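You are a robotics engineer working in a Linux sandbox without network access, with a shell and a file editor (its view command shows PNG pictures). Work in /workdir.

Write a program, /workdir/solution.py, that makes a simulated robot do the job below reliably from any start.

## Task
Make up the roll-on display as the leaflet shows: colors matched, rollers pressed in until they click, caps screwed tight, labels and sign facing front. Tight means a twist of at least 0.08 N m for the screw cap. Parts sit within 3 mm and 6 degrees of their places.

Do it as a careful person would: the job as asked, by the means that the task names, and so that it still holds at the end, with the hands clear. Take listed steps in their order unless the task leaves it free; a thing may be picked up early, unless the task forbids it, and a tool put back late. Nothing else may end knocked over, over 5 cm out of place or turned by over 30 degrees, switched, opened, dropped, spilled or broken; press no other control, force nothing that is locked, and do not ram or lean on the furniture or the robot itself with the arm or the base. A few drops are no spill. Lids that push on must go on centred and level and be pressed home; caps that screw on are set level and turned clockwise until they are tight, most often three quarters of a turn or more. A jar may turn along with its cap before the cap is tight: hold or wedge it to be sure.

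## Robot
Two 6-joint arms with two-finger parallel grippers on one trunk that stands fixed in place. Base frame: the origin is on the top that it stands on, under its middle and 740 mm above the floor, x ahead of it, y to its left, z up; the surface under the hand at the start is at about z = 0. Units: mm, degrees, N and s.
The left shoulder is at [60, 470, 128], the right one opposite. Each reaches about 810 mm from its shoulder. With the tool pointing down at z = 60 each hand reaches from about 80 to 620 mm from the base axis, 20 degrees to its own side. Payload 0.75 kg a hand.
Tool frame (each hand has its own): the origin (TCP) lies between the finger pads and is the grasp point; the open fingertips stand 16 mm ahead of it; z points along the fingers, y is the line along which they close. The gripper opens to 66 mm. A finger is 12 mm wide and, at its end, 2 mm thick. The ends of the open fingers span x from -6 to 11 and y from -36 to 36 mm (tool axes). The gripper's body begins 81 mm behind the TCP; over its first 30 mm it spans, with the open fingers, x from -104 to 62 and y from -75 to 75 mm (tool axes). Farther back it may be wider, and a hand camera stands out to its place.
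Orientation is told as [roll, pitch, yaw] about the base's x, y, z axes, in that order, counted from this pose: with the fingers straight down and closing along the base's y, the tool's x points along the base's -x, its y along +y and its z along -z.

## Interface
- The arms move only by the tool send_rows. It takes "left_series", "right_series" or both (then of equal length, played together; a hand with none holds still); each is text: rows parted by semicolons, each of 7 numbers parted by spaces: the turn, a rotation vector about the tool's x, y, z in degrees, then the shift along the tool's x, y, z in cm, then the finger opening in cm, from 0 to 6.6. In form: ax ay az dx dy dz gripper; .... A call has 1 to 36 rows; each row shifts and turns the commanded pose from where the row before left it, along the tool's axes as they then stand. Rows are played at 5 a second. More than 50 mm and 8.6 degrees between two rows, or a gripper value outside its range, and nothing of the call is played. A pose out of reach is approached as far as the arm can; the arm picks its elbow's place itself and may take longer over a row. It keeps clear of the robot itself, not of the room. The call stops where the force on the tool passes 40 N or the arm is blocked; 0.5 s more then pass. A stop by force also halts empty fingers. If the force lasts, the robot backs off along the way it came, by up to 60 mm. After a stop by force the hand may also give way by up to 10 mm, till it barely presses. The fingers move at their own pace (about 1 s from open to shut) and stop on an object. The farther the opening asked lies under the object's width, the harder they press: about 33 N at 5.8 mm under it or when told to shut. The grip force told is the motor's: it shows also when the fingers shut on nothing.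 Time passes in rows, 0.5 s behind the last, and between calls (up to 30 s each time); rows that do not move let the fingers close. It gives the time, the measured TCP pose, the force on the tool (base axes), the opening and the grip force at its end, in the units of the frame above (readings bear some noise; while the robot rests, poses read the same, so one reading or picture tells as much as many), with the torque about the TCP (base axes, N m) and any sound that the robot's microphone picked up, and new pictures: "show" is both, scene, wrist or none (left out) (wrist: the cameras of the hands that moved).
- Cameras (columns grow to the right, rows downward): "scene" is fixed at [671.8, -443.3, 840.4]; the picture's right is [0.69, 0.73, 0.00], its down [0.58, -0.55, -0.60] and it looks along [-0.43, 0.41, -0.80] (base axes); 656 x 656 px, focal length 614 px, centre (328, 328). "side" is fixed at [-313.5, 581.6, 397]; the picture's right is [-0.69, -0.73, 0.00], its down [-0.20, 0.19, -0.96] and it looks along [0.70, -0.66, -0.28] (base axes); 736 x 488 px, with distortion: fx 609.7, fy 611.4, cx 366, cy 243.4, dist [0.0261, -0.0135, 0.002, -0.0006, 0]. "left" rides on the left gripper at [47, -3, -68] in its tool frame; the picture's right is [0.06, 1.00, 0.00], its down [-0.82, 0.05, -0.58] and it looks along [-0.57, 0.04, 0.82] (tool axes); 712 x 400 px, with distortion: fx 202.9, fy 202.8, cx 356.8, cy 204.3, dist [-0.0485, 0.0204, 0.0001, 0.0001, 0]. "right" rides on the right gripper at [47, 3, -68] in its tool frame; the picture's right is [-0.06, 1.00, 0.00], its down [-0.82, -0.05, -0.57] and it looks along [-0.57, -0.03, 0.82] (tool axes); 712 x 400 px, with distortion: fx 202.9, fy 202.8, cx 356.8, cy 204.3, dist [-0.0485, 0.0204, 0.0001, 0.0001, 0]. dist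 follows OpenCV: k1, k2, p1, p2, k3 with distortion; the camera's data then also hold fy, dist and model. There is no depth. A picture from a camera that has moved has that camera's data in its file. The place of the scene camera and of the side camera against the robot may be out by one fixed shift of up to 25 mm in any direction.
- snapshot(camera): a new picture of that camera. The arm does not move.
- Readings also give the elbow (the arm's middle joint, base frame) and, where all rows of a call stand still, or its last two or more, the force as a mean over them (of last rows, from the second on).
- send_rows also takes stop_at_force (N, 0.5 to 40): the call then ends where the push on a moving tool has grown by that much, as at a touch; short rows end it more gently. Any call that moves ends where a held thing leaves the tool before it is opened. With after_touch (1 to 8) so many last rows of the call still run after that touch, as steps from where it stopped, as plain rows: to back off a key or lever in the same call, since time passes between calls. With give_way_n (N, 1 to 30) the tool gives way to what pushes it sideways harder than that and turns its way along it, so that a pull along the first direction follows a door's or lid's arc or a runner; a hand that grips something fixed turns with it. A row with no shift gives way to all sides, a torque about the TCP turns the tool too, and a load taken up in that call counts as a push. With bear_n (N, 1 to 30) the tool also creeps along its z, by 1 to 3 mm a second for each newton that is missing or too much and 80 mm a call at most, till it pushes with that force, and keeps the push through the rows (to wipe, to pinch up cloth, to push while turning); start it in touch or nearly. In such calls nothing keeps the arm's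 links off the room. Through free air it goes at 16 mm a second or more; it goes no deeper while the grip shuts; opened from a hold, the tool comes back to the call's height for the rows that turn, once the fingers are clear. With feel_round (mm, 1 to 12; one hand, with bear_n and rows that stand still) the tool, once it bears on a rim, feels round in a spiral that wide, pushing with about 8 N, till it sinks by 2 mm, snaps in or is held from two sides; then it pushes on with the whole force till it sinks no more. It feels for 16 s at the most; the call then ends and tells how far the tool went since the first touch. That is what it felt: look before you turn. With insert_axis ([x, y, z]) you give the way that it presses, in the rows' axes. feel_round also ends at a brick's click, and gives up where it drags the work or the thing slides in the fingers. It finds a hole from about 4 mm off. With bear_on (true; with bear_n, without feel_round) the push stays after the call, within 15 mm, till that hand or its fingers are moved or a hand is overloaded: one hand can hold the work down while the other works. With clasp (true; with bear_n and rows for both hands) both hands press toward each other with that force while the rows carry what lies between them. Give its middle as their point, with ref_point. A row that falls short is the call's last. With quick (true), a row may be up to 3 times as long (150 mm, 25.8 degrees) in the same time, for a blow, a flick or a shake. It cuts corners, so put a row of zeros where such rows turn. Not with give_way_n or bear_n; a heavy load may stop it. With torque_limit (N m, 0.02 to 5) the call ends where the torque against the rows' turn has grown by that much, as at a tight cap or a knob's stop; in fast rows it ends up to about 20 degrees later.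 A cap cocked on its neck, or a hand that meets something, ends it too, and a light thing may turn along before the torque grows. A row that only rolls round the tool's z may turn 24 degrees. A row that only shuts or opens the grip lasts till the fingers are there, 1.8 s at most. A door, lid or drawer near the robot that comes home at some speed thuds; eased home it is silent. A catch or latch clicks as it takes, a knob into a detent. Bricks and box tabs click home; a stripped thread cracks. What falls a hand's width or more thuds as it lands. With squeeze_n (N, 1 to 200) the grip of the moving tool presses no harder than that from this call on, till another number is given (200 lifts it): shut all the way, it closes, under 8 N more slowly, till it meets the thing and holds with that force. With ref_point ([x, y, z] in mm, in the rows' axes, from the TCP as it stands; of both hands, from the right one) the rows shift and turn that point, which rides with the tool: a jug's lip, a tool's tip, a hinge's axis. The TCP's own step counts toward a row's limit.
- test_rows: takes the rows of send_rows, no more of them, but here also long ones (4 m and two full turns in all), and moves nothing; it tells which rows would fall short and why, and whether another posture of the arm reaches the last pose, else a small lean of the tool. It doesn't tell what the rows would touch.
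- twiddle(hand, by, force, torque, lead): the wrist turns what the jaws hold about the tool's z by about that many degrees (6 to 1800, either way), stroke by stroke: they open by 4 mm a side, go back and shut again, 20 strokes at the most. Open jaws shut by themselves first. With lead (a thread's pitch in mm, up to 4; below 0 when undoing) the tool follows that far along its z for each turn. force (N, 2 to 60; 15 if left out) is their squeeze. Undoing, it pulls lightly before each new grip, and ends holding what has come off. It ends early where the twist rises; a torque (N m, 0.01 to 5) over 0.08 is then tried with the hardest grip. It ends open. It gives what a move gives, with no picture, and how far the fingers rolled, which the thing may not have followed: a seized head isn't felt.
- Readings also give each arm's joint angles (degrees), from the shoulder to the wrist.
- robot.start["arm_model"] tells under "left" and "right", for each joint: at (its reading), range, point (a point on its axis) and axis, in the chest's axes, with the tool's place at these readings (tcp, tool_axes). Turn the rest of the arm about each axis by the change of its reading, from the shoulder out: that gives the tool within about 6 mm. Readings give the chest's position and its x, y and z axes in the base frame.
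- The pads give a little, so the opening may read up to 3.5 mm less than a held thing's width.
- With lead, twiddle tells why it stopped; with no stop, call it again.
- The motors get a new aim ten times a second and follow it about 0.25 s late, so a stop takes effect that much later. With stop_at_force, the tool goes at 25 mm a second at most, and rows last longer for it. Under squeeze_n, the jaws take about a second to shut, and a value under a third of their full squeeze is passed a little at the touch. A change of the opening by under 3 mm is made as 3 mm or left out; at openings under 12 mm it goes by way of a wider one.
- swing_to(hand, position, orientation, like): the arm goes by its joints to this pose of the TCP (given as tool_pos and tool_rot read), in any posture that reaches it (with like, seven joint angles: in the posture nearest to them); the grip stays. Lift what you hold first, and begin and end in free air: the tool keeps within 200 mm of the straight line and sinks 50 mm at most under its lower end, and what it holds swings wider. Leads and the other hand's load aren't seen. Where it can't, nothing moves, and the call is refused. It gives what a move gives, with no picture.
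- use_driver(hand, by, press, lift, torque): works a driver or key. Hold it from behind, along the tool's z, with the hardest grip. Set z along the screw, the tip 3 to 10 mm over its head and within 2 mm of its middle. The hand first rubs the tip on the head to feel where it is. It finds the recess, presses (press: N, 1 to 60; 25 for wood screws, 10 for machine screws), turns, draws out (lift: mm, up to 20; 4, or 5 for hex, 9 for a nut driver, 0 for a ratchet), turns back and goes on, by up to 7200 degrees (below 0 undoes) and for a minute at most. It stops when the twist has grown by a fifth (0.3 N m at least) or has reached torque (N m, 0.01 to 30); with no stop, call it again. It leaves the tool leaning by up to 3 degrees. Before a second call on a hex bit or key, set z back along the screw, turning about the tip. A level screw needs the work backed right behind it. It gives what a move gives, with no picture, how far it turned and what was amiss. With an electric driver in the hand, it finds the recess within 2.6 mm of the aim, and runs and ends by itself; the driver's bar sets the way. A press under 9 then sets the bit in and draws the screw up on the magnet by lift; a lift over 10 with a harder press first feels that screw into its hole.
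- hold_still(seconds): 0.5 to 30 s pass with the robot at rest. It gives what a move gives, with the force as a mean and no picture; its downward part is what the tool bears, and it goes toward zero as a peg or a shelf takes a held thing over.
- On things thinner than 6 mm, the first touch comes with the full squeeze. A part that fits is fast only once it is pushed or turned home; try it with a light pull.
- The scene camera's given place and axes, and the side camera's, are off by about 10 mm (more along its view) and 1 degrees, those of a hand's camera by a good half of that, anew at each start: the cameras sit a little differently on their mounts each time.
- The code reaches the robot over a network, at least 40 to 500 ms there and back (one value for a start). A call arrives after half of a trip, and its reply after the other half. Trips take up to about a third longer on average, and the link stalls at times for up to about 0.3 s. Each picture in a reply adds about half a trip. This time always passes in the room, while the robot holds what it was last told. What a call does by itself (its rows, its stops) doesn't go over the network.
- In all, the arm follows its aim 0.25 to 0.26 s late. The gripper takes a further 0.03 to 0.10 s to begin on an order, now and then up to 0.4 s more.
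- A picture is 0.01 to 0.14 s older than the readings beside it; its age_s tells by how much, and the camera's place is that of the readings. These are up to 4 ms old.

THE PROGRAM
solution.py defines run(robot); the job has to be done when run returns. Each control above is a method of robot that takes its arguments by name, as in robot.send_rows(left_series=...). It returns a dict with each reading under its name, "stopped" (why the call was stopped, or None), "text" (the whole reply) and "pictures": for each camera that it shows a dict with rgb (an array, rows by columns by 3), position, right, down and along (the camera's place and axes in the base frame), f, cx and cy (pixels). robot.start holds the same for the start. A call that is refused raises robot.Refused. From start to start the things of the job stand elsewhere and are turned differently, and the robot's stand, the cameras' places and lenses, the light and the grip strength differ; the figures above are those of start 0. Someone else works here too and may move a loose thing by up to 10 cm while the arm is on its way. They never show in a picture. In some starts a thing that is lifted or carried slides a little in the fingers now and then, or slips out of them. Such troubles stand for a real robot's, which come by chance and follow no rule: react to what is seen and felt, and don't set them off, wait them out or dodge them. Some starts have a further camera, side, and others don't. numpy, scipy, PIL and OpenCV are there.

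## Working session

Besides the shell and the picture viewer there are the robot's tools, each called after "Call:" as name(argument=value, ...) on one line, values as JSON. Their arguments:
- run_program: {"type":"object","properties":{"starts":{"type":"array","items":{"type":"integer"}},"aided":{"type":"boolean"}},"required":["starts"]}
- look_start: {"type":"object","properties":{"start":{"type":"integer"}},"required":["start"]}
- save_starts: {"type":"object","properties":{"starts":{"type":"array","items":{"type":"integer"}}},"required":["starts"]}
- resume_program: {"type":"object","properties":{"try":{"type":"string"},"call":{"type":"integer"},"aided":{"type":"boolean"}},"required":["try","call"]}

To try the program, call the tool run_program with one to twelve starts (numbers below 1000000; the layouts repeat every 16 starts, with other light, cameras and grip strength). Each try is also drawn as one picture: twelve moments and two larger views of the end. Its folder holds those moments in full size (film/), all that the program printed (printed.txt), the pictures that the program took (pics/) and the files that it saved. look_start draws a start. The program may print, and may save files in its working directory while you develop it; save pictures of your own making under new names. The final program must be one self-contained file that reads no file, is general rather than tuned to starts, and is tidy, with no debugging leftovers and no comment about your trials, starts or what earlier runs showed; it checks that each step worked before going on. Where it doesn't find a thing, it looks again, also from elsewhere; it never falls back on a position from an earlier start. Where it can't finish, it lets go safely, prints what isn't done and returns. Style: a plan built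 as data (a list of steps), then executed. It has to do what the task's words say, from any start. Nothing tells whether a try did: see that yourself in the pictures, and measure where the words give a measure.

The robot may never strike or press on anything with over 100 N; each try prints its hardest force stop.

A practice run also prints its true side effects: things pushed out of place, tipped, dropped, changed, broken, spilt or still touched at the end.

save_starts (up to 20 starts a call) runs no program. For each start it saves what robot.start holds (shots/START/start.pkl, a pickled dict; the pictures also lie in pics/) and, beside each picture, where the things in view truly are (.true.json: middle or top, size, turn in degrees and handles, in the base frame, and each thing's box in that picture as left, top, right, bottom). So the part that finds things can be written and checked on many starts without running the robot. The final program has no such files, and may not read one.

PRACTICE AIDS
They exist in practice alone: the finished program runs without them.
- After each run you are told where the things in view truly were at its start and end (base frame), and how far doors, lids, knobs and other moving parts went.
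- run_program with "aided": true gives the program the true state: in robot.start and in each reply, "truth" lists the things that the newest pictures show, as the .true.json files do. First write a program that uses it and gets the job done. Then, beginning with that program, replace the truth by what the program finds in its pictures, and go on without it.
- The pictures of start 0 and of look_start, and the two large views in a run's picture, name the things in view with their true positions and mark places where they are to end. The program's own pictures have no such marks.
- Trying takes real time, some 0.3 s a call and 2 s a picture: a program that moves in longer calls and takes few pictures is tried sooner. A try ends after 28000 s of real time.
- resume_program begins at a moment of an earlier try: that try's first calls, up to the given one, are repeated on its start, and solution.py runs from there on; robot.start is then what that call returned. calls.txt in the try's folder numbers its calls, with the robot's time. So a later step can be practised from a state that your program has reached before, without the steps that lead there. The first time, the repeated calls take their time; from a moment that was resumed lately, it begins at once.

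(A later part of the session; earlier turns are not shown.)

```bash
cd /workdir && cat src/60_scene.py
```

```text
# ---------------------------------------------------------------------------- the workplace

BOXES = {'bottle': (((-15, -15, 0), (15, 15, 64), 2), ((-10, -10, 64), (10, 10, 76), 10)),
         'plug': (((-9.4, -9.4, 0), (9.4, 9.4, 27), 9.4),),
         'cap': (((-13.5, -13.5, 0), (13.5, 13.5, 34), 13.5),),
         'sign': ((*SIGN_BOX, 0),)}
SLIDE = 14.0  # room left under a carried part, which may slide in the fingers
SURVEY = ((410, 380, 12, 25), (280, 380, 0, 45), (140, 210, -10, 66), (150, 40, -10, 66),
          (280, 130, 0, 66), (410, 130, 12, 66))
SECOND_SURVEY = ((340, 470, 10, 66), (470, 260, 15, 66), (330, 230, 0, 66), (160, 300, -20, 66),
                 (70, 170, -20, 66), (250, 20, 0, 66), (400, 20, 20, 66))
RACK_VIEWS = ((0, 90, 150, 0, 0, 0), (-10, 80, 160, -70, 0, 0), (-70, 40, 170, 0, 30, 0),
              (-40, 90, 170, -60, 30, 0), (-120, 40, 140, -45, 50, 0), (-20, 150, 180, -20, 0, -25),
              (-20, 100, 170, 0, 0, 20), (-30, 130, 170, 170, -15, 0))


class Part:
    """A part of the display, and what is known about it."""

    def __init__(self, kind, color=None):
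        self.kind, self.color = kind, color
        self.name = kind if color is None else f'{COLORS[color]} {kind}'
        self.pose, self.views, self.failed_at = None, [], []
        self.missed, self.seated = True, False

    @property
    def middle(self):
        return apply(self.pose, Z * BOXES[self.kind][-1][1][2] / 2)

    def blocks(self, T=None):
        return [block(self.pose if T is None else T, *box) for box in BOXES[self.kind]]

    def balls(self):
        if self.kind == 'sign':
            return np.array([(0, y, z, 6.0) for y in np.linspace(-51, 51, 8) for z in np.linspace(4, 136, 9)])
        radius = SHAPES[self.kind].radius + 3 * (self.kind == 'bottle')
        heights = np.linspace(radius * .8, SHAPES[self.kind].height - radius * .8, 4)
        return np.array([(0, 0, z, radius) for z in heights])


class Workplace:
    """The arms and everything on the table: finds things, and moves the arms clear of them."""

    def __init__(self, robot):
        self.robot, self.arms = robot, [Arm(robot, name) for name in ('left', 'right')]
        self.rack = self.leaflet = self.holder = None
        self.parts = {(kind, color): Part(kind, color) for kind in SHAPES for color in range(6)}
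        self.sign, self.calibrated = Part('sign'), False

    def everything(self):
        return [*self.parts.values(), self.sign]

    def lying_about(self):
        held = [arm.held for arm in self.arms]
        return [part for part in self.everything() if part.pose is not None and part not in held]

    def seat(self, part):
        """Where a plug or a cap belongs on its bottle."""
        return self.parts['bottle', part.color].pose @ shift(z=SEATS[part.kind])

    def on_bottle(self, part):
        return (part.pose is not None and part.kind in SEATS and self.parts['bottle', part.color].seated
                and norm(part.pose[:3, 3] - self.seat(part)[:3, 3]) < 7 and part.pose[2, 2] > np.cos(8 * DEG))

    def ground(self, points):
        x, y = np.moveaxis(apply(inv(self.rack), points)[..., :2], -1, 0)
        pocket = (np.abs(x) < POCKET_HALF) & (np.abs(y[..., None] - POCKET_Y).min(-1) < POCKET_HALF)
        return np.select([pocket, (x > RACK_FRONT) & (x < RACK_BACK) & (np.abs(y) < RACK_HALF),
                          (np.abs(x - STRIP_X) < 20) & (np.abs(y) < 153)], [POCKET_FLOOR, RACK_TOP, STRIP_TOP], 0.0)

    def fixtures(self):
        origin = pose()
        things = [block(origin, (-500, -900, -100), (900, 900, 0)), block(origin, (-500, -900, 0), (900, -615, 900)),
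                  block(origin, (-70, -55, 0), (55, 55, 900), 50)]
        margin = 0 if self.calibrated else 30
        if not self.calibrated:
            things.append(block(origin, (40, -560, 0), (620, 560, 90 if self.holder is not None else 160)))
        if self.leaflet is None:
            leaflet, half = standing(410 if self.rack is None else self.rack[0, 3] + 100, -60), 330
        else:
            leaflet, half = self.leaflet, LEAFLET_HALF + 12 + margin
        things.append(block(leaflet @ spin(Y, LEAFLET_LEAN), (-5 - margin, -half, -20), (120, half, LEAFLET_LENGTH + 5)))
        if self.holder is not None:
            things.append(block(self.holder, *HOLDER_BOX))
            if not self.calibrated:
                things.append(block(self.holder, (-35, -85, 0), (35, 85, 160)))
        if self.calibrated:
            ends = np.r_[RACK_HALF, np.c_[POCKET_Y + POCKET_HALF, POCKET_Y - POCKET_HALF].ravel(), -RACK_HALF]
            boxes = [((-20, low, 0), (20, high, RACK_TOP)) for high, low in ends.reshape(-1, 2)] + [
                ((RACK_FRONT, -RACK_HALF, 0), (-POCKET_HALF, RACK_HALF, RACK_TOP)),
                ((POCKET_HALF, -RACK_HALF, 0), (RACK_BACK, RACK_HALF, RACK_TOP)),
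                ((-14, -RACK_HALF - 22, 0), (14, RACK_HALF + 22, POCKET_FLOOR - 2)),
                ((STRIP_X - 21, -155, 0), (STRIP_X + 21, 155, STRIP_TOP))]
            things += [block(self.rack, *box) for box in boxes]
        return things

    def obstacles(self, arm=None, without=()):
        """Fixtures and parts, and with an arm given also the other arm."""
        things = self.fixtures() + [b for part in self.lying_about() if part not in without for b in part.blocks()]
        for other in self.arms:
            if arm not in (None, other):
                frames = other.frames(other.q)
                things += [block(frames[1], (-50, -55, 0), (70, 55, 340)), block(frames[2], (-50, -50, -50), (50, 50, 320)),
                           block(frames[6], (-110, -80, -240), (70, 80, -60)), block(frames[6], (-30, -60, -60), (35, 60, 20))]
                if other.held:
                    things += other.held.blocks(frames[6] @ other.grasp)
        return things

    def risks(self):
        """Where a loose thing would be in the way if someone had moved it unseen."""
        loose = [part for part in self.lying_about() if not part.seated]
        return [block(standing(*part.middle[:2]), (-125, -125, -200), (125, 125, 2 * part.middle[2] + 4), 125)
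                for part in loose]

    # ------------------------------------------------------------------------ moving in free air

    @staticmethod
    def carrying_route(arm, start, goal, part, grasp, opening, things):
        load = carried(grasp, part.balls())
        load = np.vstack([load, carried(pose(place=-SLIDE * arm.fk(start)[2, :3]), load)])
        upright = part.kind in ('bottle', 'sign') and all((arm.fk(end) @ grasp)[2, 2] > .95 for end in (start, goal))
        return find_route(arm, start, goal, opening, things, (), load, grasp[:3, 2] if upright else None)

    def travel(self, arm, q):
        """Bring an arm, with what it holds, to joint angles by a clear way."""
        things = self.obstacles(arm)
        if arm.held:
            arm.follow(self.carrying_route(arm, arm.q, q, arm.held, arm.grasp, arm.opening, things), 22)
        else:
            arm.follow(find_route(arm, arm.q, q, max(arm.grip, arm.opening), things, self.risks()), 35)

    def try_to_go(self, arm, T):
        """Go to a pose, or to one a little higher or nearer; tells whether that was possible."""
        inward = unit((arm.shoulder - T[:3, 3]) * [1, 1, 0])
        poses = pose(place=[inward * d + Z * h for h in (0, 30, 60) for d in (0, 20, 45, 80)]) @ T
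        for q in arm.ik(poses):
            if not np.isnan(q).any() and arm_clearance(arm, q, OPEN, self.obstacles(arm)) > 5:
                try:
                    self.travel(arm, q)
                    return True
                except NoWay:
                    continue
        return False

    def park(self, arm):
        T = tool_pose((300, 450 * arm.side, 270))
        if norm(arm.tool[:3, 3] - T[:3, 3]) > 20:
            self.travel(arm, arm.ik(T))

    def make_room(self, arm):
        for other in self.arms:
            if other is not arm and not other.held:
                self.park(other)

    # ------------------------------------------------------------------------ looking

    def prepare(self, view):
        """Keep the rack's color patches from being taken for parts."""
        for color, y in enumerate(POCKET_Y):
            view.hide(apply(self.rack, [(PATCH_X + a, y + b, RACK_TOP) for a in (-9, 9) for b in (-24, 24)]), color)
        return view

    def in_sight(self, eyes, point, things):
        rays = point + np.linspace(.02, .75, 50)[:, None] * (eyes[..., None, :] - point)
        return clearance(np.concatenate([rays, np.ones_like(rays[..., :1])], -1), things) > 0

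    def look(self, arm):
        """Take a picture, and note which loose parts it misses at their places."""
        view = self.prepare(arm.look())
        for part in self.lying_about():
            if part.kind in SHAPES and not (part.seated or part.missed) and norm(part.middle - view.eye) < 300:
                score, pixels = overlap(view, part.kind, part.color, part.pose)
                around = part.middle + np.array([X, -X, Y, -Y, Z]) * 8
                if pixels > 80 and score < .03 and (view.classes_of(around) != HIDDEN).all():
                    things = self.obstacles(arm, [part]) + (arm.held.blocks(arm.tool @ arm.grasp) if arm.held else [])
                    part.missed = all(self.in_sight(view.eye, point, things) for point in around)
                    note('missed?', part.name, part.missed) #D
        return view

    def look_at(self, point, wish, without=(), arms=None, distances=(125, 165, 215)):
        """A picture of a point, from the direction that costs least by wish(directions to the eye)."""
        azimuth, slant, distance = (grid.ravel() for grid in np.meshgrid(
            np.arange(0, 360, 20) * DEG, np.array([8, 25, 42, 58, 72]) * DEG, np.array(distances, float)))
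        turns = spin(Z, azimuth) @ spin(Y, 12 * DEG - slant) @ pose(FINGERS_DOWN)
        towards = apply(spin(Z, azimuth) @ spin(Y, -slant), [Z])[:, 0]
        eyes, options = point + towards * distance[:, None], []
        free = self.in_sight(eyes, point, self.obstacles(without=without))
        for arm in arms or self.arms:
            tools = pose(place=eyes) @ turns @ pose(place=-arm.mount[:3, 3])
            q = arm.ik(tools)
            good = free & ~np.isnan(q).any(1)
            gaps = arm_clearance(arm, q[good], OPEN, self.obstacles(arm if arms else None))
            costs = (wish(towards[good]) + distance[good] / 120 + .4 * posture_cost(q[good]) + .12 * norm(q[good] - arm.q)
                     + np.maximum(125 - tools[good, 2, 3], 0) / 30 + np.where(gaps < 15, np.inf, 12 / np.maximum(gaps, 1)))
            options += [(cost, arm, joints) for cost, joints in zip(costs, q[good]) if np.isfinite(cost)]
        for _, arm, q in sorted(options, key=lambda option: option[0])[:8]:
            self.make_room(arm)
            try:
                arm.grip = OPEN if arm_clearance(arm, arm.q, OPEN, self.obstacles(arm)) > 3 else arm.grip
                self.travel(arm, q)
                return self.look(arm)
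            except NoWay:
                continue
        raise NoWay('there is no place to look from')

    def survey(self, arm, stations, look):
        self.make_room(arm)
        views = []
        for x, y, tilt, opening in stations:
            if self.try_to_go(arm, tool_pose((x, y * arm.side, 235), 0, tilt * DEG)):
                arm.grip = opening if not self.calibrated else OPEN
                arm.fingers(arm.grip)
                views.append(look(arm))
        return views

    # ------------------------------------------------------------------------ finding

    def find_fixtures(self, views):
        for view in views:
            view.update()
            self.prepare(view)
        self.leaflet = find_leaflet(views, self.rack)
        self.find_sign(views)

    def find_sign(self, views):
        def free(points):
            off_rack = (np.abs(apply(inv(self.rack), points)[..., :2] - (10, 0)) > (55, 185)).any(-1)
            return off_rack & (points[..., 0] > 200) & (points[..., 0] < 600)

        self.holder = find_holder(views, free)
        if self.holder is not None:
            self.sign.pose, self.sign.missed = self.holder @ shift(z=SIGN_FOOT), False

    def set_up(self):
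        """Calibrate both arms at the rack, and find the fixtures and the parts."""
        def sight(new):
            views.extend(new)
            for view in new:
                view.update()
                rough = spot_rack(view)
                exact = rough and camera_from_rack(view, rough[1], (8, 4, 2.5, 2))
                if exact:
                    sightings.append((view, *exact))
                    self.rack = rough[0] if self.rack is None else self.rack

        views, sightings, finger_views = [], [], []
        for stations in (SURVEY, SECOND_SURVEY):
            for arm in self.arms:
                new = self.survey(arm, stations, Arm.look)
                finger_views += new if stations is SURVEY else []
                fit_mount(arm, [view for view in finger_views if view.arm is arm])
                sight(new)
            if sightings:
                self.rack = calibrate(self.arms, self.rack, sightings, finger_views)
                self.find_fixtures(views)
                if self.holder is not None and self.leaflet is not None:
                    break
        if not sightings:
            raise Trouble('the rack is not to be seen')
        for arm in self.arms[::-1]:
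            self.make_room(arm)
            for x, y, z, *angles in RACK_VIEWS:
                yaw, tilt, roll = np.multiply(angles, (arm.side, 1, arm.side)) * DEG
                place = (self.rack[0, 3] + x, y * arm.side + min(self.rack[1, 3], 0) * (arm.side < 0) / 2, z)
                if self.try_to_go(arm, tool_pose(place, yaw, tilt, roll)):
                    sight([arm.look()])
        if min(sum(view.arm is arm for view, *_ in sightings) for arm in self.arms) < 4:
            raise Trouble('the rack was seen too seldom to calibrate the arms')
        self.rack = calibrate(self.arms, self.rack, sightings, finger_views)
        self.find_fixtures(views)
        self.calibrated = True
        note('cal', [sum(view.arm is arm for view, *_ in sightings) for arm in self.arms], self.rack[:2, 3], [a.offsets / DEG for a in self.arms]) #D
        self.find_parts(views, list(self.parts.values()))
        self.find_missed()

    def may_lie(self, part, place):
        """Whether a place is on the table and not taken by a known thing of the part's color."""
        known = [other.middle for other in self.lying_about()
                 if other is not part and other.color == part.color and not other.missed]
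        at_leaflet = self.leaflet is not None and (apply(inv(self.leaflet), place)[0] > 0
                                                   and abs(apply(inv(self.leaflet), place)[1]) < LEAFLET_HALF)
        return (-60 < place[0] < 680 and abs(place[1]) < 610 and not at_leaflet
                and all(norm((place - other)[:2]) > 19 for other in known))

    def search_seat(self, views, part):
        """Scores and poses of a plug or cap if it sat loosely on its bottle, level or askew."""
        if part.kind not in SEATS or not self.parts['bottle', part.color].seated:
            return []
        kind, color, found = part.kind, part.color, []
        pivot = self.parts['bottle', color].pose @ shift(z=NECK.height)
        near = best_views(views, kind, color, self.seat(part) @ shift(z=2), 3)
        for axis in [0 * X, *Turned.ring(6)] if near else []:
            askew = norm(axis)
            T = pivot @ spin(axis, 18 * DEG) @ inv(pivot) @ self.seat(part) @ shift(z=2.5 + 3 * askew)
            T, count = fit_part(near, kind, color, T, IN_RACK * ([60, 60, 1, .7, .7, 2] if askew else 1), pivot)
            if count > 15:
                found.append((agreement(views, kind, color, T) - .05 * askew, T))
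        return sorted(found, key=lambda f: -f[0])

    def find_parts(self, views, wanted, least=.45):
        """Look for parts in views; those of one color can't share a place."""
        def apart(choice):
            places = [middle_of(part.kind, T)[:2] for part, (_, T) in zip(group, choice) if T is not None]
            return all(norm(a - b) > 19 for a, b in itertools.combinations(places, 2))

        for color in range(6):
            group = [part for part in wanted if part.color == color]
            options = [search_part(views, part.kind, color, self.ground, lambda place: self.may_lie(part, place))
                       + self.search_seat(views, part) + [(least, None)] for part in group]
            best = max(filter(apart, itertools.product(*options)), key=lambda choice: sum(c[0] for c in choice))
            for part, (score, T) in zip(group, best):
                if T is not None:
                    part.pose, part.missed, part.views = T, False, best_views(views, part.kind, color, T, 6)
                note('find', part.name, round(score, 2), None if T is None else (part.middle, is_lying(T))) #D

    def find_missed(self):
        """Look for the parts whose places are unknown: near the last place, then everywhere."""
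        def missed():
            return [part for part in self.parts.values() if part.missed]

        views = []
        for part in missed():
            if part.pose is not None and part.missed:
                place = np.r_[part.middle[:2], 110 if abs(apply(inv(self.rack), part.middle)[0]) < 45 else 35]
                for direction in (X, -X):
                    with contextlib.suppress(NoWay):
                        views.append(self.look_at(place, lambda d: 3 * angle_between(d, Z + .3 * direction), [part],
                                                  distances=(295 - place[2], 345 - place[2])))
                if views:
                    self.find_parts(views, missed(), .55)
        for stations, arm in itertools.product((SECOND_SURVEY, SURVEY), self.arms):
            if missed():
                views += self.survey(arm, stations, self.look)
                self.find_parts(views, missed(), .5)
        for part in missed():
            part.pose, part.missed = None, False


def posture_cost(q):
    """Grows toward the joints' limits and toward a straight wrist or elbow."""
    room = np.minimum(q - JOINT_LOW, JOINT_HIGH - q) / DEG
    return ((np.maximum(1 - room / 12, 0) ** 2).sum(-1) + 3 * np.maximum(1 - np.abs(q[..., 4]) / (25 * DEG), 0) ** 2
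            + 3 * np.maximum(1 - (q[..., 2] - JOINT_LOW[2]) / (22 * DEG), 0) ** 2
            + .15 * np.abs(q[..., 3]) + .04 * q[..., 5] ** 2)
```

```bash
cd /workdir && cat src/40_arm.py src/50_room.py src/35_fixtures.py
```

```text
# ---------------------------------------------------------------------------- arms

OPEN, PAD_X, FINGERTIP = 66.0, 3.4, 16.6
SAG = np.array([0, 1.1, .62, 2, 2.7, 0]) * DEG
FRICTION = np.array([.2, .52, .46, .16, .27, .22]) * DEG
LOAD_FRICTION = np.array([0, .48, 0, 0, 0, 0]) * DEG
STILL = np.array([.05, .07, .07, .15, .12, .2]) * DEG


class Arm:
    """One arm: its readings, its calibration, and moves that allow for sag and friction."""

    def __init__(self, robot, name):
        self.robot, self.name = robot, name
        self.side = 1 if name == 'left' else -1
        self.signs = np.array([-self.side, 1, 1, -self.side, 1, -self.side])
        self.shoulder = np.array([60, 470 * self.side, 128.0])
        self.offsets, self.trim = np.zeros(6), np.zeros(6)
        self.read(robot.start)
        along = unit(np.array([-.5736, .0344 * self.side, .8184]))
        down = unit(np.cross(along, [.06 * self.side, .998, 0]))
        self.nominal_mount = pose(np.stack([np.cross(down, along), down, along], 1),
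                                  (47, -2.85 * self.side, -68.5))
        self.mount = self.nominal_mount
        self.aim, self.grip = None, OPEN
        self.held = self.grasp = self.source = self.width = None

    def read(self, reply):
        """Take the readings over; the told tool pose refines the rounded joint angles."""
        self.reply, self.opening = reply, reply[self.name + '_opening']
        self.force, self.torque = np.array(reply[self.name + '_force']), np.array(reply[self.name + '_ft_torque'])
        self.heard = str(reply.get('heard', ''))
        q = np.array(reply[self.name + '_joint angles'])[[0, 1, 3, 4, 5, 6]] * DEG * self.signs
        frames = link_frames(self.shoulder, q)
        told = Rotation.from_euler('xyz', reply[self.name + '_tool_rot'], degrees=True).as_matrix()
        error = np.r_[Rotation.from_matrix(told @ FINGERS_DOWN @ frames[6, :3, :3].T).as_rotvec(),
                      reply[self.name + '_tool_pos'] - frames[6, :3, 3]]
        weight = np.array([573] * 3 + [10] * 3)
        self.q = q + np.linalg.lstsq(np.vstack([jacobian(frames) * weight[:, None], 573 * np.eye(6)]),
                                     np.r_[error * weight, np.zeros(6)], rcond=None)[0]

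    def frames(self, q):
        return link_frames(self.shoulder, q + self.offsets)

    def fk(self, q):
        return self.frames(q)[..., 6, :, :]

    def ik(self, T, near=None):
        q = joint_angles(self.shoulder, T, None if near is None else near + self.offsets) - self.offsets
        return np.where(((q > JOINT_LOW) & (q < JOINT_HIGH)).all(-1, keepdims=True), q, np.nan)

    @property
    def tool(self):
        return self.fk(self.q)

    def leaned(self, T, most):
        """The pose leaned about the fingertips, no more than it takes to bring it within reach."""
        tips = pose(place=apply(T, Z * FINGERTIP))
        axis = unit(np.cross(Z, self.shoulder - T[:3, 3]))
        poses = tips @ spin(axis, np.arange(0, most + .1, 1.5) * DEG) @ inv(tips) @ T
        reached = ~np.isnan(self.ik(poses)[:, :5]).any(1)
        return poses[reached.argmax()]

    def send(self, steps, **options):
        """Play rows of (turn, shift) in the tool's frame, with the grip as it is."""
        rows = [' '.join(f'{v:.5f}' for v in (*step[:3] / DEG, *step[3:] / 10, self.grip / 10)) for step in steps]
        self.read(self.robot.send_rows(**{self.name + '_series': ';'.join(rows)}, **options))

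    def look(self):
        self.send(np.zeros((1, 6)), show='wrist')
        return View(self, self.reply['pictures'][self.name])

    def lead(self, q, heading):
        """How far each joint's aim must lie beyond q for the joint to come to rest there."""
        frames = self.frames(q)
        joints = frames[:6, :3, 3]
        axes = jacobian(frames)[:3].T
        load = sum(share * dot(np.cross(frames[k, :3, 3] - joints, -Z), axes) * (np.arange(6) < k)
                   for k, share in ((2, .3), (4, .25), (5, .45))) / 300
        return -SAG * load + self.trim + heading * (FRICTION + LOAD_FRICTION * np.abs(load))

    def swing(self, aim):
        """Go to a joint aim by an absolute command, which makes the commanded pose known."""
        T = link_frames(self.shoulder, aim)[6]
        R = T[:3, :3] @ FINGERS_DOWN
        yaw = np.arctan2(R[1, 0], R[0, 0])
        rest = rot(-Z * yaw) @ R
        angles = [np.arctan2(-rest[1, 2], rest[1, 1]), np.arctan2(-rest[2, 0], rest[0, 0]), yaw]
        self.read(self.robot.swing_to(hand=self.name, position=T[:3, 3].tolist(),
                                      orientation=np.degrees(angles).tolist(),
                                      like=np.insert(aim * self.signs / DEG, 2, 0).tolist()))
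        self.aim = None if self.reply['stopped'] else aim

    def play(self, aims, pace=30.0):
        """Send the commanded pose through joint aims, at most pace mm a row."""
        if self.aim is None:
            self.swing(self.q + self.lead(self.q, 0))
            if self.aim is None:
                raise Trouble(f'the {self.name} arm is blocked')
        path = [self.aim]
        for aim in aims:
            ends = link_frames(self.shoulder, np.linspace(path[-1], aim, 9))[:, 6]
            steps = log6(inv(ends[:-1]) @ ends[1:])
            count = 8 * max(norm(steps[:, 3:]).max() / pace, norm(steps[:, :3]).max() / (7.5 * DEG),
                            np.abs(aim - path[-1]).max() / (8 * 9 * DEG))
            path += list(np.linspace(path[-1], aim, int(count) + 2)[1:])
        poses = link_frames(self.shoulder, np.array(path))[:, 6]
        steps, self.aim = log6(inv(poses[:-1]) @ poses[1:]), None
        for first in range(0, len(steps), 36):
            self.send(steps[first:first + 36])
            if self.reply['stopped']:
                raise Trouble(f'the {self.name} arm was stopped: {self.reply["stopped"]}')
            if 'out of reach' in self.reply['text'] and np.abs(self.q - path[min(first + 36, len(steps))]).max() > 5 * DEG:
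                raise NoWay(f'the {self.name} arm falls short')
        self.aim = path[-1]

    def follow(self, path, pace=30.0):
        """Move the joints through a path in free air."""
        aims, last = [], self.q
        for q in path:
            heading = np.sign(q - last) * (np.abs(q - last) > STILL)
            if np.abs(q - last).max() > 1.5 * DEG:
                aims.append(last + self.lead(last, .7 * heading))
            aims.append(q + self.lead(q, heading))
            last = q
        self.play(aims, pace)
        self.trim += .12 * np.clip(last - self.q, -.4 * DEG, .4 * DEG)

    def line(self, goal, spacing=25.0):
        """Joint path of a straight tool move from here to a pose."""
        step, path = log6(inv(self.tool) @ goal), [self.q]
        count = int(max(norm(step[3:]) / spacing, norm(step[:3]) / (10 * DEG))) + 1
        for k in range(count):
            path.append(self.ik(self.tool @ exp6(step * (k + 1) / count), path[-1]))
            if np.isnan(path[-1]).any():
                raise NoWay(f'the {self.name} arm cannot reach along its line')
        return path[1:]

    def move(self, goal, pace=20.0):
        self.follow(self.line(goal), pace)

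    def settle(self, goal, across=.8, along=2.0, point=(0, 0, 0), tries=8):
        """Correct the tool's pose until a point on it is right, level and in height."""
        for done in range(tries):
            error = apply(goal, point) - apply(self.tool, point)
            turn = norm(log6(inv(self.tool) @ goal)[:3])
            in_touch = done and norm(error) > 3 and self.force @ unit(error) < -9
            if in_touch or (norm(error[:2]) < across and abs(error[2]) < along and turn < .8 * DEG):
                return
            self.move(goal)

    def fingers(self, opening, squeeze=200):
        self.grip = opening
        self.send(np.zeros((1, 6)), squeeze_n=squeeze)

# ---------------------------------------------------------------------------- clearance

def block(T, low, high, rounding=0.0):
    """An obstacle: a box in a frame, its upright edges rounded."""
    return T @ pose(place=np.add(low, high) / 2), np.subtract(high, low) / 2, rounding


def hand_balls(opening):
    """Balls (x, y, z, radius) that cover the hand; those of its body include a margin."""
    slices = ((15, -2, 8.5, 1.3, 1.3), (9, -4.3, 9.8, 3, 2.4), (2, -6.8, 11.2, 4.8, 3.5),
              (-8, -10.5, 13.3, 7.5, 5.2), (-21, -15, 16, 11, 7.5), (-36, -22, 27, 14, 11),
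              (-52, -29, 36, 15, 14), (-70, -30, 37, 17, 16))
    fingers = [(x, s * (opening / 2 + y), z, r) for z, low, high, y, r in slices
               for x in np.linspace(low + r, high - r, 3) for s in (1, -1)]
    body = [(x, y, -96, 22) for x in (-30, -4, 21, 47) for y in (-60, -30, 0, 30, 60)]
    return np.array(fingers + body + [(47, 0, -73, 18), (-77, 0, -108, 35), (-50, 0, -125, 35),
                                      (0, 0, -140, 45), (0, 0, -200, 50)], float)


def clearance(balls, obstacles):
    """Least gap between the obstacles and each set of balls."""
    flat = balls.reshape(-1, 4)
    gaps = np.full(len(flat), 60.0)
    for T, half, rounding in obstacles:
        local = np.abs((flat[:, :3] - T[:3, 3]) @ T[:3, :3]) - half
        near = np.flatnonzero((local[:, 0] < 110) & (local[:, 1] < 110) & (local[:, 2] < 110))
        level, upright = local[near, :2] + rounding, local[near, 2]
        level = norm(np.maximum(level, 0)) + np.minimum(level.max(1), 0) - rounding
        gap = np.hypot(np.maximum(level, 0), np.maximum(upright, 0)) + np.minimum(np.maximum(level, upright), 0)
        gaps[near] = np.minimum(gaps[near], gap - flat[near, 3])
    return gaps.reshape(balls.shape[:-1]).min(-1)


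def carried(T, balls):
    places = apply(T, balls[:, :3])
    return np.concatenate([places, np.broadcast_to(balls[:, 3:], places.shape[:-1] + (1,))], -1)


def arm_clearance(arm, q, opening, obstacles, load=None):
    """Least gap of arm, hand and load (balls in the tool's frame) for each set of joint angles."""
    frames = arm.frames(q)
    hand = carried(frames[..., 6, :, :], hand_balls(opening) if load is None
                   else np.vstack([hand_balls(opening), load]))
    links = np.concatenate([
        carried(frames[..., 1, :, :], np.array([(0, 0, 200, 55), (0, 0, 300, 60.0)])),
        carried(frames[..., 2, :, :], np.array([(0, 0, z, 50.0) for z in (0, 80, 160, 240)]))], -2)
    return np.min([clearance(hand, obstacles), clearance(links, obstacles), base_gap(arm, frames[..., 6, :, :]) + 6], 0)


def base_gap(arm, tools):
    """About how far the hand is from where the robot won't let it near the arm's own base."""
    spheres = np.array([(x, s * y, z, r) for x, y, z, r in ((-4, 28, -109, 173.0), (2, 35, -21, 138.0)) for s in (1, -1)])
    places = apply(tools, spheres[:, :3]) - arm.shoulder * [1, 1, 0]
    return (np.hypot(norm(places[..., :2]), np.maximum(places[..., 2] - 41, 0)) - spheres[:, 3]).min(-1)


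def find_route(arm, start, goal, opening, obstacles, risks=(), load=None, level=None):
    """Joint path to a goal: direct where that is clear, else the shortest by lifted waypoints.

    It also leaves out the risks where it can. level is a tool direction that is to stay upright.
    """
    def lifted(q, height):
        return arm.ik(shift(z=height) @ arm.fk(q), q)

    def between(height, out):
        middle = (start + goal) / 2
        T = arm.fk(middle)
        if level is not None:
            up = T[:3, :3] @ level
            T[:3, :3] = rot(unit(np.cross(up, Z)) * angle_between(up, Z)) @ T[:3, :3]
        T[:3, 3] = (arm.shoulder + (T[:3, 3] - arm.shoulder) * out) * [1, 1, 0] + height * Z
        return arm.ik(T, middle)

    def clear(points, things, wanted, slope):
        path = np.vstack([np.linspace(a, b, int(np.abs(b - a).max() / (2.5 * DEG)) + 2)
                          for a, b in zip(points, points[1:])])
        tools = arm.fk(path)
        if level is not None and (tools[:, 2, :3] @ level).min() < np.cos(25 * DEG):
            return False
        gaps = arm_clearance(arm, path, opening, things, load)
        ramps = [gaps[k] - 1 + slope * norm(tools[:, :3, 3] - tools[k, :3, 3]) for k in (0, -1)]
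        return (gaps >= np.minimum(wanted, np.minimum(*ramps))).all()

    starts, goals = ([[]] + [[lifted(q, h)] for h in (35, 80, 140)] for q in (start, goal))
    middles = [[]] + [[between(height, out)] for height in (170, 240, 310) for out in (1, .8)]
    routes = [np.array([start, *a, *b, *c, goal]) for a in starts for b in middles for c in goals]
    routes = sorted((r for r in routes if not np.isnan(r).any()),
                    key=lambda r: norm(np.diff(r, axis=0) * [2, 2, 2, .5, .7, .3]).sum())
    for risks, wanted, slope in ((list(risks), 18, .15), ([], 18, .15), ([], 9, .04), ([], 2, 0)):
        for route in routes:
            if (not risks or clear(route, risks, 5, .1)) and clear(route, obstacles, wanted, slope):
                return list(route[1:])
    raise NoWay(f'no clear way for the {arm.name} arm')


# ---------------------------------------------------------------------------- sign, holder and leaflet

SIGN_BOX = np.array([(-3, -55, 0), (3, 55, 140.0)])
HOLDER_BOX = np.array([(-24, -60, 0), (24, 60, 24.0)])
SIGN_LOGO, LOGO_RADIUS, SIGN_FOOT = np.array([-3, 0, 123.0]), 12.5, 6.0
SIGN_AT_REST = np.array([.5 * DEG, 2 * DEG, 4 * DEG, 6, 6, 1.5])
LEAFLET_LEAN, LEAFLET_HALF, LEAFLET_LENGTH = 25 * DEG, 210.0, 300.0


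def class_share(views, points, wanted, farthest=520):
    """For each point, the share of the views that show it in a class."""
    classes = np.array([np.where(norm(points - view.eye) < farthest, view.classes_of(points), HIDDEN)
                        for view in views])
    return (classes == wanted).sum(0) / ((classes != HIDDEN).sum(0) + .5)


def box_outline(box, eye, spacing=4.0):
    """Points of a box's outline as seen from the eye, with its direction and outward."""
    edges, axes = [], np.eye(3)
    for a, (i, j) in itertools.product(range(3), itertools.product((0, 1), repeat=2)):
        b, c = (a + 1) % 3, (a + 2) % 3
        shown = [(eye[k] - box[side, k]) * (2 * side - 1) > 0 for k, side in ((b, i), (c, j))]
        if shown[0] != shown[1]:
            start, end = (axes[a] * box[k, a] + axes[b] * box[i, b] + axes[c] * box[j, c] for k in (0, 1))
            outward = unit(np.cross(axes[a], start - eye))
            edges.append((start, end, int(norm(end - start) / spacing) + 1,
                          outward * np.sign(outward @ (start - box.mean(0)))))
    return edge_points(edges)


def measure_steps(view, T, edges, reach, dark=True):
    """Edges found within reach mm: of a dark thing on lighter ground, or of a light plate."""
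    points, along, outward = edges
    if not len(points):
        return points, np.zeros((0, 2)), np.zeros((0, 2))
    pixels, normals, width = view.normals(points, along, outward, inv(T) @ view.camera)
    found, strength = view.find_edges(pixels, normals, np.clip(reach * np.median(width), 2, 25), int(dark))
    inner, outer = found - 2.5 * normals, found + 2.5 * normals
    good = (view.colors_at(inner).max(1) < .55 * view.colors_at(outer).max(1) if dark
            else view.classes_at(inner) == OTHER)
    good &= (view.classes_at(outer) != HIDDEN) & (view.classes_of(apply(T, points)) != HIDDEN) & (strength > 9)
    return points[good], found[good], normals[good]


def measure_silhouette(view, shape, T, reach):
    return measure_steps(view, T, shape.outline(apply(inv(T), view.eye)), reach)


def joined(*measures):
    return [np.vstack(column) for column in zip(*measures)]


def measure_holder(view, T, reach):
    eye = apply(inv(T), view.eye)
    near_half = HOLDER_BOX.copy()
    near_half[int(eye[0] < 0), 0] = 4 * np.sign(eye[0])
    return measure_steps(view, T, box_outline(near_half, eye), reach)


def measure_sign(view, T, reach):
    eye = apply(inv(T), view.eye)
    seen = [measure_steps(view, T, box_outline(SIGN_BOX, eye), min(reach, 4), False)]
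    if unit(eye - SIGN_LOGO)[0] < -.3:
        ring = Turned.ring(40)[:, [2, 0, 1]]
        seen.append(measure_steps(view, T, (SIGN_LOGO + LOGO_RADIUS * ring, np.cross(X, ring), ring), reach))
    return joined(*seen)


def logo_contrast(views, T):
    """Near 1 where the views show the sign's dark logo on its light front."""
    ring = Turned.ring(20)[:, [2, 0, 1]]
    facing = [view for view in views if unit(apply(inv(T), view.eye) - SIGN_LOGO)[0] < -.3]
    scores = [0.0]
    for view in facing:
        inner, outer = (view.classes_of(apply(T, SIGN_LOGO + r * ring)) for r in (10, 15))
        scores.append((inner == DARK).mean() + (outer == OTHER).mean() - 1)
    return max(scores)


def fit_sign(views, T, spread, frame):
    return fit_pose(views, measure_sign, T, frame, spread, (8, 4, 2, 1.2))[0]


def search_sign(views, T):
    """The sign's pose near T if the views show its front there, else None."""
    starts = [T @ shift(x, y) for x in (0, -10, 10) for y in (0, -8, 8)]
    options = [fit_sign(views, start, SIGN_AT_REST, start) for start in sorted(starts, key=lambda s: -logo_contrast(views, s))[:3]]
    seen = max(options, key=lambda option: sum(len(measure_sign(view, option, 1)[0]) for view in views))
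    return seen if logo_contrast(views, seen) > .6 else None


def find_holder(views, free):
    """Pose of the sign's holder, its front toward the views; None if it isn't seen.

    free(points) tells where it may stand.
    """
    cell, xs, ys = 4.0, np.arange(0, 680, 4.0), np.arange(-620, 620, 4.0)
    grid = level_grid(xs, ys, HOLDER_BOX[1, 2])
    dark = np.float32(class_share(views, grid, DARK))
    offsets, options = level_grid(*[np.arange(-22, 23) * cell] * 2, 0), []
    for yaw in np.arange(-90, 90, 6) * DEG:
        across, along = np.abs(offsets @ rot(Z * yaw)).transpose(2, 0, 1)[:2]
        inner = (across < 10) & (along < 58)
        outer = (across < 50) & (along < 84) & ((across > 36) | (along > 68))
        match = cv2.filter2D(dark, -1, np.float32(inner / inner.sum() - outer / outer.sum())) * free(grid)
        options.append((match.max(), standing(*grid.reshape(-1, 3)[match.argmax(), :2], yaw)))
    match, T = max(options, key=lambda option: option[0])
    near = sorted((view for view in views if view.classes_of(T[None, :3, 3] + 24 * Z)[0] == DARK),
                  key=lambda view: norm(view.eye - T[:3, 3]))[:5]
    if match < .4 or not near:
        return None
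    behind = np.mean([apply(inv(T), view.eye)[0] for view in near]) > 0
    T = T @ spin(Z, np.pi * behind) @ shift(x=14)
    return fit_pose(near, measure_holder, T, T, ON_TABLE * [1, 1, 1, 1, 1, 4], (10, 5, 2, 1.5))[0]


def find_leaflet(views, rack):
    """Frame in the middle of the leaflet's lower edge; None if it isn't seen."""
    xs, ys = np.arange(RACK_BACK + 6, 330, 2.0), np.arange(-460, 460, 4.0)
    pale = np.float32(class_share(views, apply(rack, level_grid(xs, ys, 0)), PALE))
    behind = cv2.blur(pale, (int(2 * LEAFLET_HALF / 4), 9), anchor=(-1, 0), borderType=cv2.BORDER_CONSTANT)
    step = behind[9:] - behind[:-9]
    i, j = np.unravel_index(step.argmax(), step.shape)
    return rack @ shift(xs[i + 9], ys[j]) if step.max() > .25 else None
```

Call:
run_program(starts=[1,3], aided=true)

```text
start 1: the program ran to its end; ended at 269 s after 128 calls; force stops 0; side effects: none; picture: runs/030_start1/film.png
truly, at the start (base frame, mm): lavender oil bottle middle [146.0, 16.0, 38.0], turned -143.0 degrees; rose oil bottle middle [161.0, -52.0, 38.0], turned 178.0 degrees; orange oil bottle middle [513.0, 311.0, 38.0], turned -150.0 degrees; lemon oil bottle middle [289.0, 254.0, 38.0], turned -146.0 degrees; mint oil bottle middle [353.0, 264.0, 38.0], turned 153.0 degrees; juniper oil bottle middle [289.0, 396.0, 38.0], turned 120.0 degrees; wooden sign middle [521.0, -329.0, 76.0], turned -101.0 degrees; roller plug middle [423.0, 195.0, 9.0], turned -91.0 degrees; screw cap middle [180.0, -251.0, 17.0], turned -101.0 degrees; roller plug middle [428.0, -269.0, 9.0], turned -7.0 degrees; screw cap middle [173.0, -314.0, 17.0], turned -107.0 degrees; roller plug middle [448.0, -167.0, 9.0], turned 113.0 degrees; screw cap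 middle [229.0, -283.0, 14.0], turned 91.0 degrees; roller plug middle [329.0, 205.0, 9.0], turned 165.0 degrees; screw cap middle [201.0, -418.0, 17.0], turned -102.0 degrees; roller plug middle [295.0, 150.0, 9.0], turned -179.0 degrees
truly, at the end (base frame, mm): lavender oil bottle middle [146.0, 16.0, 38.0], turned -143.0 degrees; rose oil bottle middle [161.0, -52.0, 38.0], turned 178.0 degrees; orange oil bottle middle [513.0, 311.0, 38.0], turned -150.0 degrees; lemon oil bottle middle [289.0, 254.0, 38.0], turned -146.0 degrees; mint oil bottle middle [353.0, 264.0, 38.0], turned 153.0 degrees; juniper oil bottle middle [289.0, 396.0, 38.0], turned 120.0 degrees; wooden sign middle [395.0, -30.0, 78.0], turned -90.0 degrees; roller plug middle [423.0, 195.0, 9.0], turned -91.0 degrees; screw cap middle [180.0, -251.0, 17.0], turned -101.0 degrees; roller plug middle [428.0, -269.0, 9.0], turned -7.0 degrees; screw cap middle [173.0, -314.0, 17.0], turned -107.0 degrees; roller plug middle [448.0, -167.0, 9.0], turned 113.0 degrees; screw cap middle [229.0, -283.0, 14.0], turned 91.0 degrees; roller plug middle [329.0, 205.0, 9.0], turned 165.0 degrees; screw cap middle [201.0, -418.0, 17.0], turned -102.0 degrees; roller plug middle [295.0, 150.0, 9.0], turned -179.0 degrees

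start 3: the program ran to its end; ended at 253 s after 122 calls; force stops 0; side effects: none; picture: runs/030_start3/film.png
truly, at the start (base frame, mm): lavender oil bottle middle [137.0, 1.0, 38.0], turned 15.0 degrees; rose oil bottle middle [483.0, 165.0, 38.0], turned -24.0 degrees; orange oil bottle middle [428.0, 215.0, 38.0], turned -106.0 degrees; lemon oil bottle middle [493.0, 96.0, 38.0], turned -73.0 degrees; mint oil bottle middle [139.0, 137.0, 38.0], turned -99.0 degrees; juniper oil bottle middle [95.0, 229.0, 38.0], turned -100.0 degrees; wooden sign middle [451.0, -341.0, 76.0], turned -94.0 degrees; roller plug middle [162.0, -76.0, 9.0], turned -64.0 degrees; screw cap middle [327.0, -303.0, 17.0], turned -91.0 degrees; roller plug middle [562.0, -331.0, 9.0], turned 1.0 degrees; screw cap middle [209.0, -483.0, 14.0], turned 71.0 degrees; roller plug middle [495.0, -3.0, 9.0], turned -46.0 degrees; screw cap middle [206.0, -246.0, 14.0], turned 46.0 degrees; roller plug middle [331.0, -138.0, 9.0], turned 4.0 degrees; screw cap middle [386.0, -508.0, 17.0], turned -58.0 degrees; roller plug middle [427.0, 136.0, 9.0], turned 58.0 degrees
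truly, at the end (base frame, mm): lavender oil bottle middle [137.0, 1.0, 38.0], turned 15.0 degrees; rose oil bottle middle [483.0, 165.0, 38.0], turned -24.0 degrees; orange oil bottle middle [428.0, 215.0, 38.0], turned -106.0 degrees; lemon oil bottle middle [493.0, 96.0, 38.0], turned -73.0 degrees; mint oil bottle middle [139.0, 137.0, 38.0], turned -99.0 degrees; juniper oil bottle middle [95.0, 229.0, 38.0], turned -100.0 degrees; wooden sign middle [445.0, -79.0, 78.0], turned -90.0 degrees; roller plug middle [162.0, -76.0, 9.0], turned -64.0 degrees; screw cap middle [327.0, -303.0, 17.0], turned -91.0 degrees; roller plug middle [562.0, -331.0, 9.0], turned 1.0 degrees; screw cap middle [209.0, -483.0, 14.0], turned 71.0 degrees; roller plug middle [495.0, -3.0, 9.0], turned -46.0 degrees; screw cap middle [206.0, -246.0, 14.0], turned 46.0 degrees; roller plug middle [331.0, -138.0, 9.0], turned 4.0 degrees; screw cap middle [386.0, -508.0, 17.0], turned -58.0 degrees; roller plug middle [427.0, 136.0, 9.0], turned 58.0 degrees
```

```bash
cd /workdir && cat o.sh; for s in 1 3; do echo "== $s"; grep -v '^find\| pic ' runs/030_start$s/out.txt | cut -c1-200 | tail -60; done
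```

```text
#!/bin/bash
# o.sh run [grep -v pattern]
d=$(ls -d /workdir/runs/$1* | tail -1)
grep -v "${2:- pic \|refit\|hover\| at \|shut}" $d/out.txt | sed 's/np.float64//g; s/array//g; s/np\.//g; s/  */ /g' | cut -c1-${3:-170}
== 1
cal [11, 11] [351.5 -28. ] [array([ 0.4, -0.2,  0.6, -0.4, -0.4, -2.3]), array([-0.3, -0.2,  0.2,  1.6, -1.1,  1.5])]
===== setup call 73 wall 89
sign [-0.4  0.1 -0.3 -0.8  0.1  1.1]
plan sign right direct 0.55 grip 1 tilts [10, 10] [395.8 -27.9   8. ]
  hover [0.1 0.1 0.5] [-0.5  0.6 -0. ]
  hover [-0.1 -0.1 -0.5] [ 0.2  0.2 -0.1]
  at [ 0.1 -0.  -0.2] [0.  0.1 0.3] 139.55311700165646
  shut 4.9 32.8
  in hand [-0.  0. -0.] [-0.  0.  0.] 4.9
  in hand [-0. -0.  0.] [ 0.  0. -0.] 4.9
  rack 89 [-0.  -1.1  0.6]
  rack 31 [-0.9  0.1 -0.3]
watch sign 194 [-0.4 -0.1 -0.1  0.8 -1.1  0.1] 0.6499999999999999
   TRUE sign est [396.3 -29.6 107.2] true [395.0, -32.0, 107.0] tilt 1 yaw -90.0
  sink 22.0 [ 0.3 -0.7 21.4] [4.9 5.7 1.8]
  sink 19.2 [ 0.6  0.1 20.2] [5.4 5.9 0.8]
  sink 16.3 [ 0.8  0.1 15.5] [3.  3.2 1.1]
  sink 13.5 [ 0.6 -0.7 13.8] [ 3.1  3.6 -0.6]
  touch 13.0 [ 0.4 -0.9 11.7] [ 0.7  1.3 -0.9]
  touch 10.5 [ 0.5 -0.7 10.7] [ 4.7  4.5 -0.6]
  touch 8.0 [ 0.2 -0.7  9.4] [5.7 6.4 1.7]
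  touch 5.5 [ 0.2 -0.4  5.6] [1.4 1.8 1.2]
  touch 3.0 [ 0.1 -0.3  3.1] [2.7 2.3 1.2]
  touch 0.5 [0.9 0.  1.1] [2.4 3.2 1.9]
  touch -2.0 [0.9 0.1 0.6] [2.  1.6 2.3]
  touch -4.5 [1.4 1.2 0.1] [2.6 4.4 8.9]
  rack 94 [ 0.1 -0.7  0.4]
  rack 25 [-0.2 -0.4 -0.4]
watch sign 158 [-0.1 -2.2 -0.7  3.5  0.3 -1.1] 0.8999999999999999
   TRUE sign est [396.6 -27.4  76.9] true [395.0, -30.0, 78.0] tilt 0 yaw -90.0
== 3
cal [11, 10] [401.1 -77.4] [array([ 0.2, -0.4,  1. ,  0. , -1. ,  3.4]), array([-1. , -0.6,  0.5,  3.2, -0.9, -1.2])]
===== setup call 73 wall 87
sign [-0.5 -0.7 -0.4  1.1 -1.4  0.4]
plan sign right direct 0.51 grip 1 tilts [10, 10] [445.4 -77.4   8. ]
  hover [-0. -0. -0.] [0. 0. 0.]
  hover [0.  0.  0.2] [ 0.1 -0.  -0.1]
  at [0.2 0.2 0. ] [ 0.5 -0.6  1.1] 139.75862094828605
  shut 5.0 28.9
  in hand [0. 0. 0.] [-0.  0. -0.] 5.0
  in hand [ 0. -0.  0.] [ 0. -0.  0.] 5.0
  rack 70 [ 0.9 -0.3  0.7]
  rack 31 [-0.   0.5  0. ]
watch sign 214 [ 0.2 -0.3  0.2 -0.3  0.7  1.4] 0.6499999999999999
   TRUE sign est [444.8 -75.8 110.6] true [444.0, -78.0, 114.0] tilt 0 yaw -90.0
  sink 22.0 [ 1.2 -0.6 20.5] [4.1 5.  1.5]
  sink 19.2 [ 1.5  0.6 20.7] [5.7 3.5 2.6]
  sink 16.3 [ 1.8  0.7 20.6] [4.5 3.5 3.1]
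  sink 13.5 [ 0.6 -0.6 11.3] [-4.3 -2.7 -1.3]
  touch 13.0 [-0.3  0.1 10.8] [ 4.   3.5 -0.6]
  touch 10.5 [ 1.1  0.9 10. ] [3.9 4.5 1. ]
  touch 8.0 [-0.2 -0.7  6.7] [2.8 3.4 0.1]
  touch 5.5 [-0.5 -1.2  2.9] [3.5 4.  1.8]
  touch 3.0 [0.6 0.6 2.7] [3.4 3.5 1.8]
  touch 0.5 [0.7 0.7 0.8] [3.7 2.6 3.9]
  touch -2.0 [0.4 0.8 0.7] [5.3 4.3 8.1]
  rack 43 [ 0.9 -0.3  0.7]
  rack 17 [-0.2 -0.9 -0. ]
watch sign 167 [-0.  -0.7  0.2  1.3  0.8 -0.4] 0.95
   TRUE sign est [445.8 -76.5  77.6] true [445.0, -79.0, 78.0] tilt 0 yaw -90.0
```

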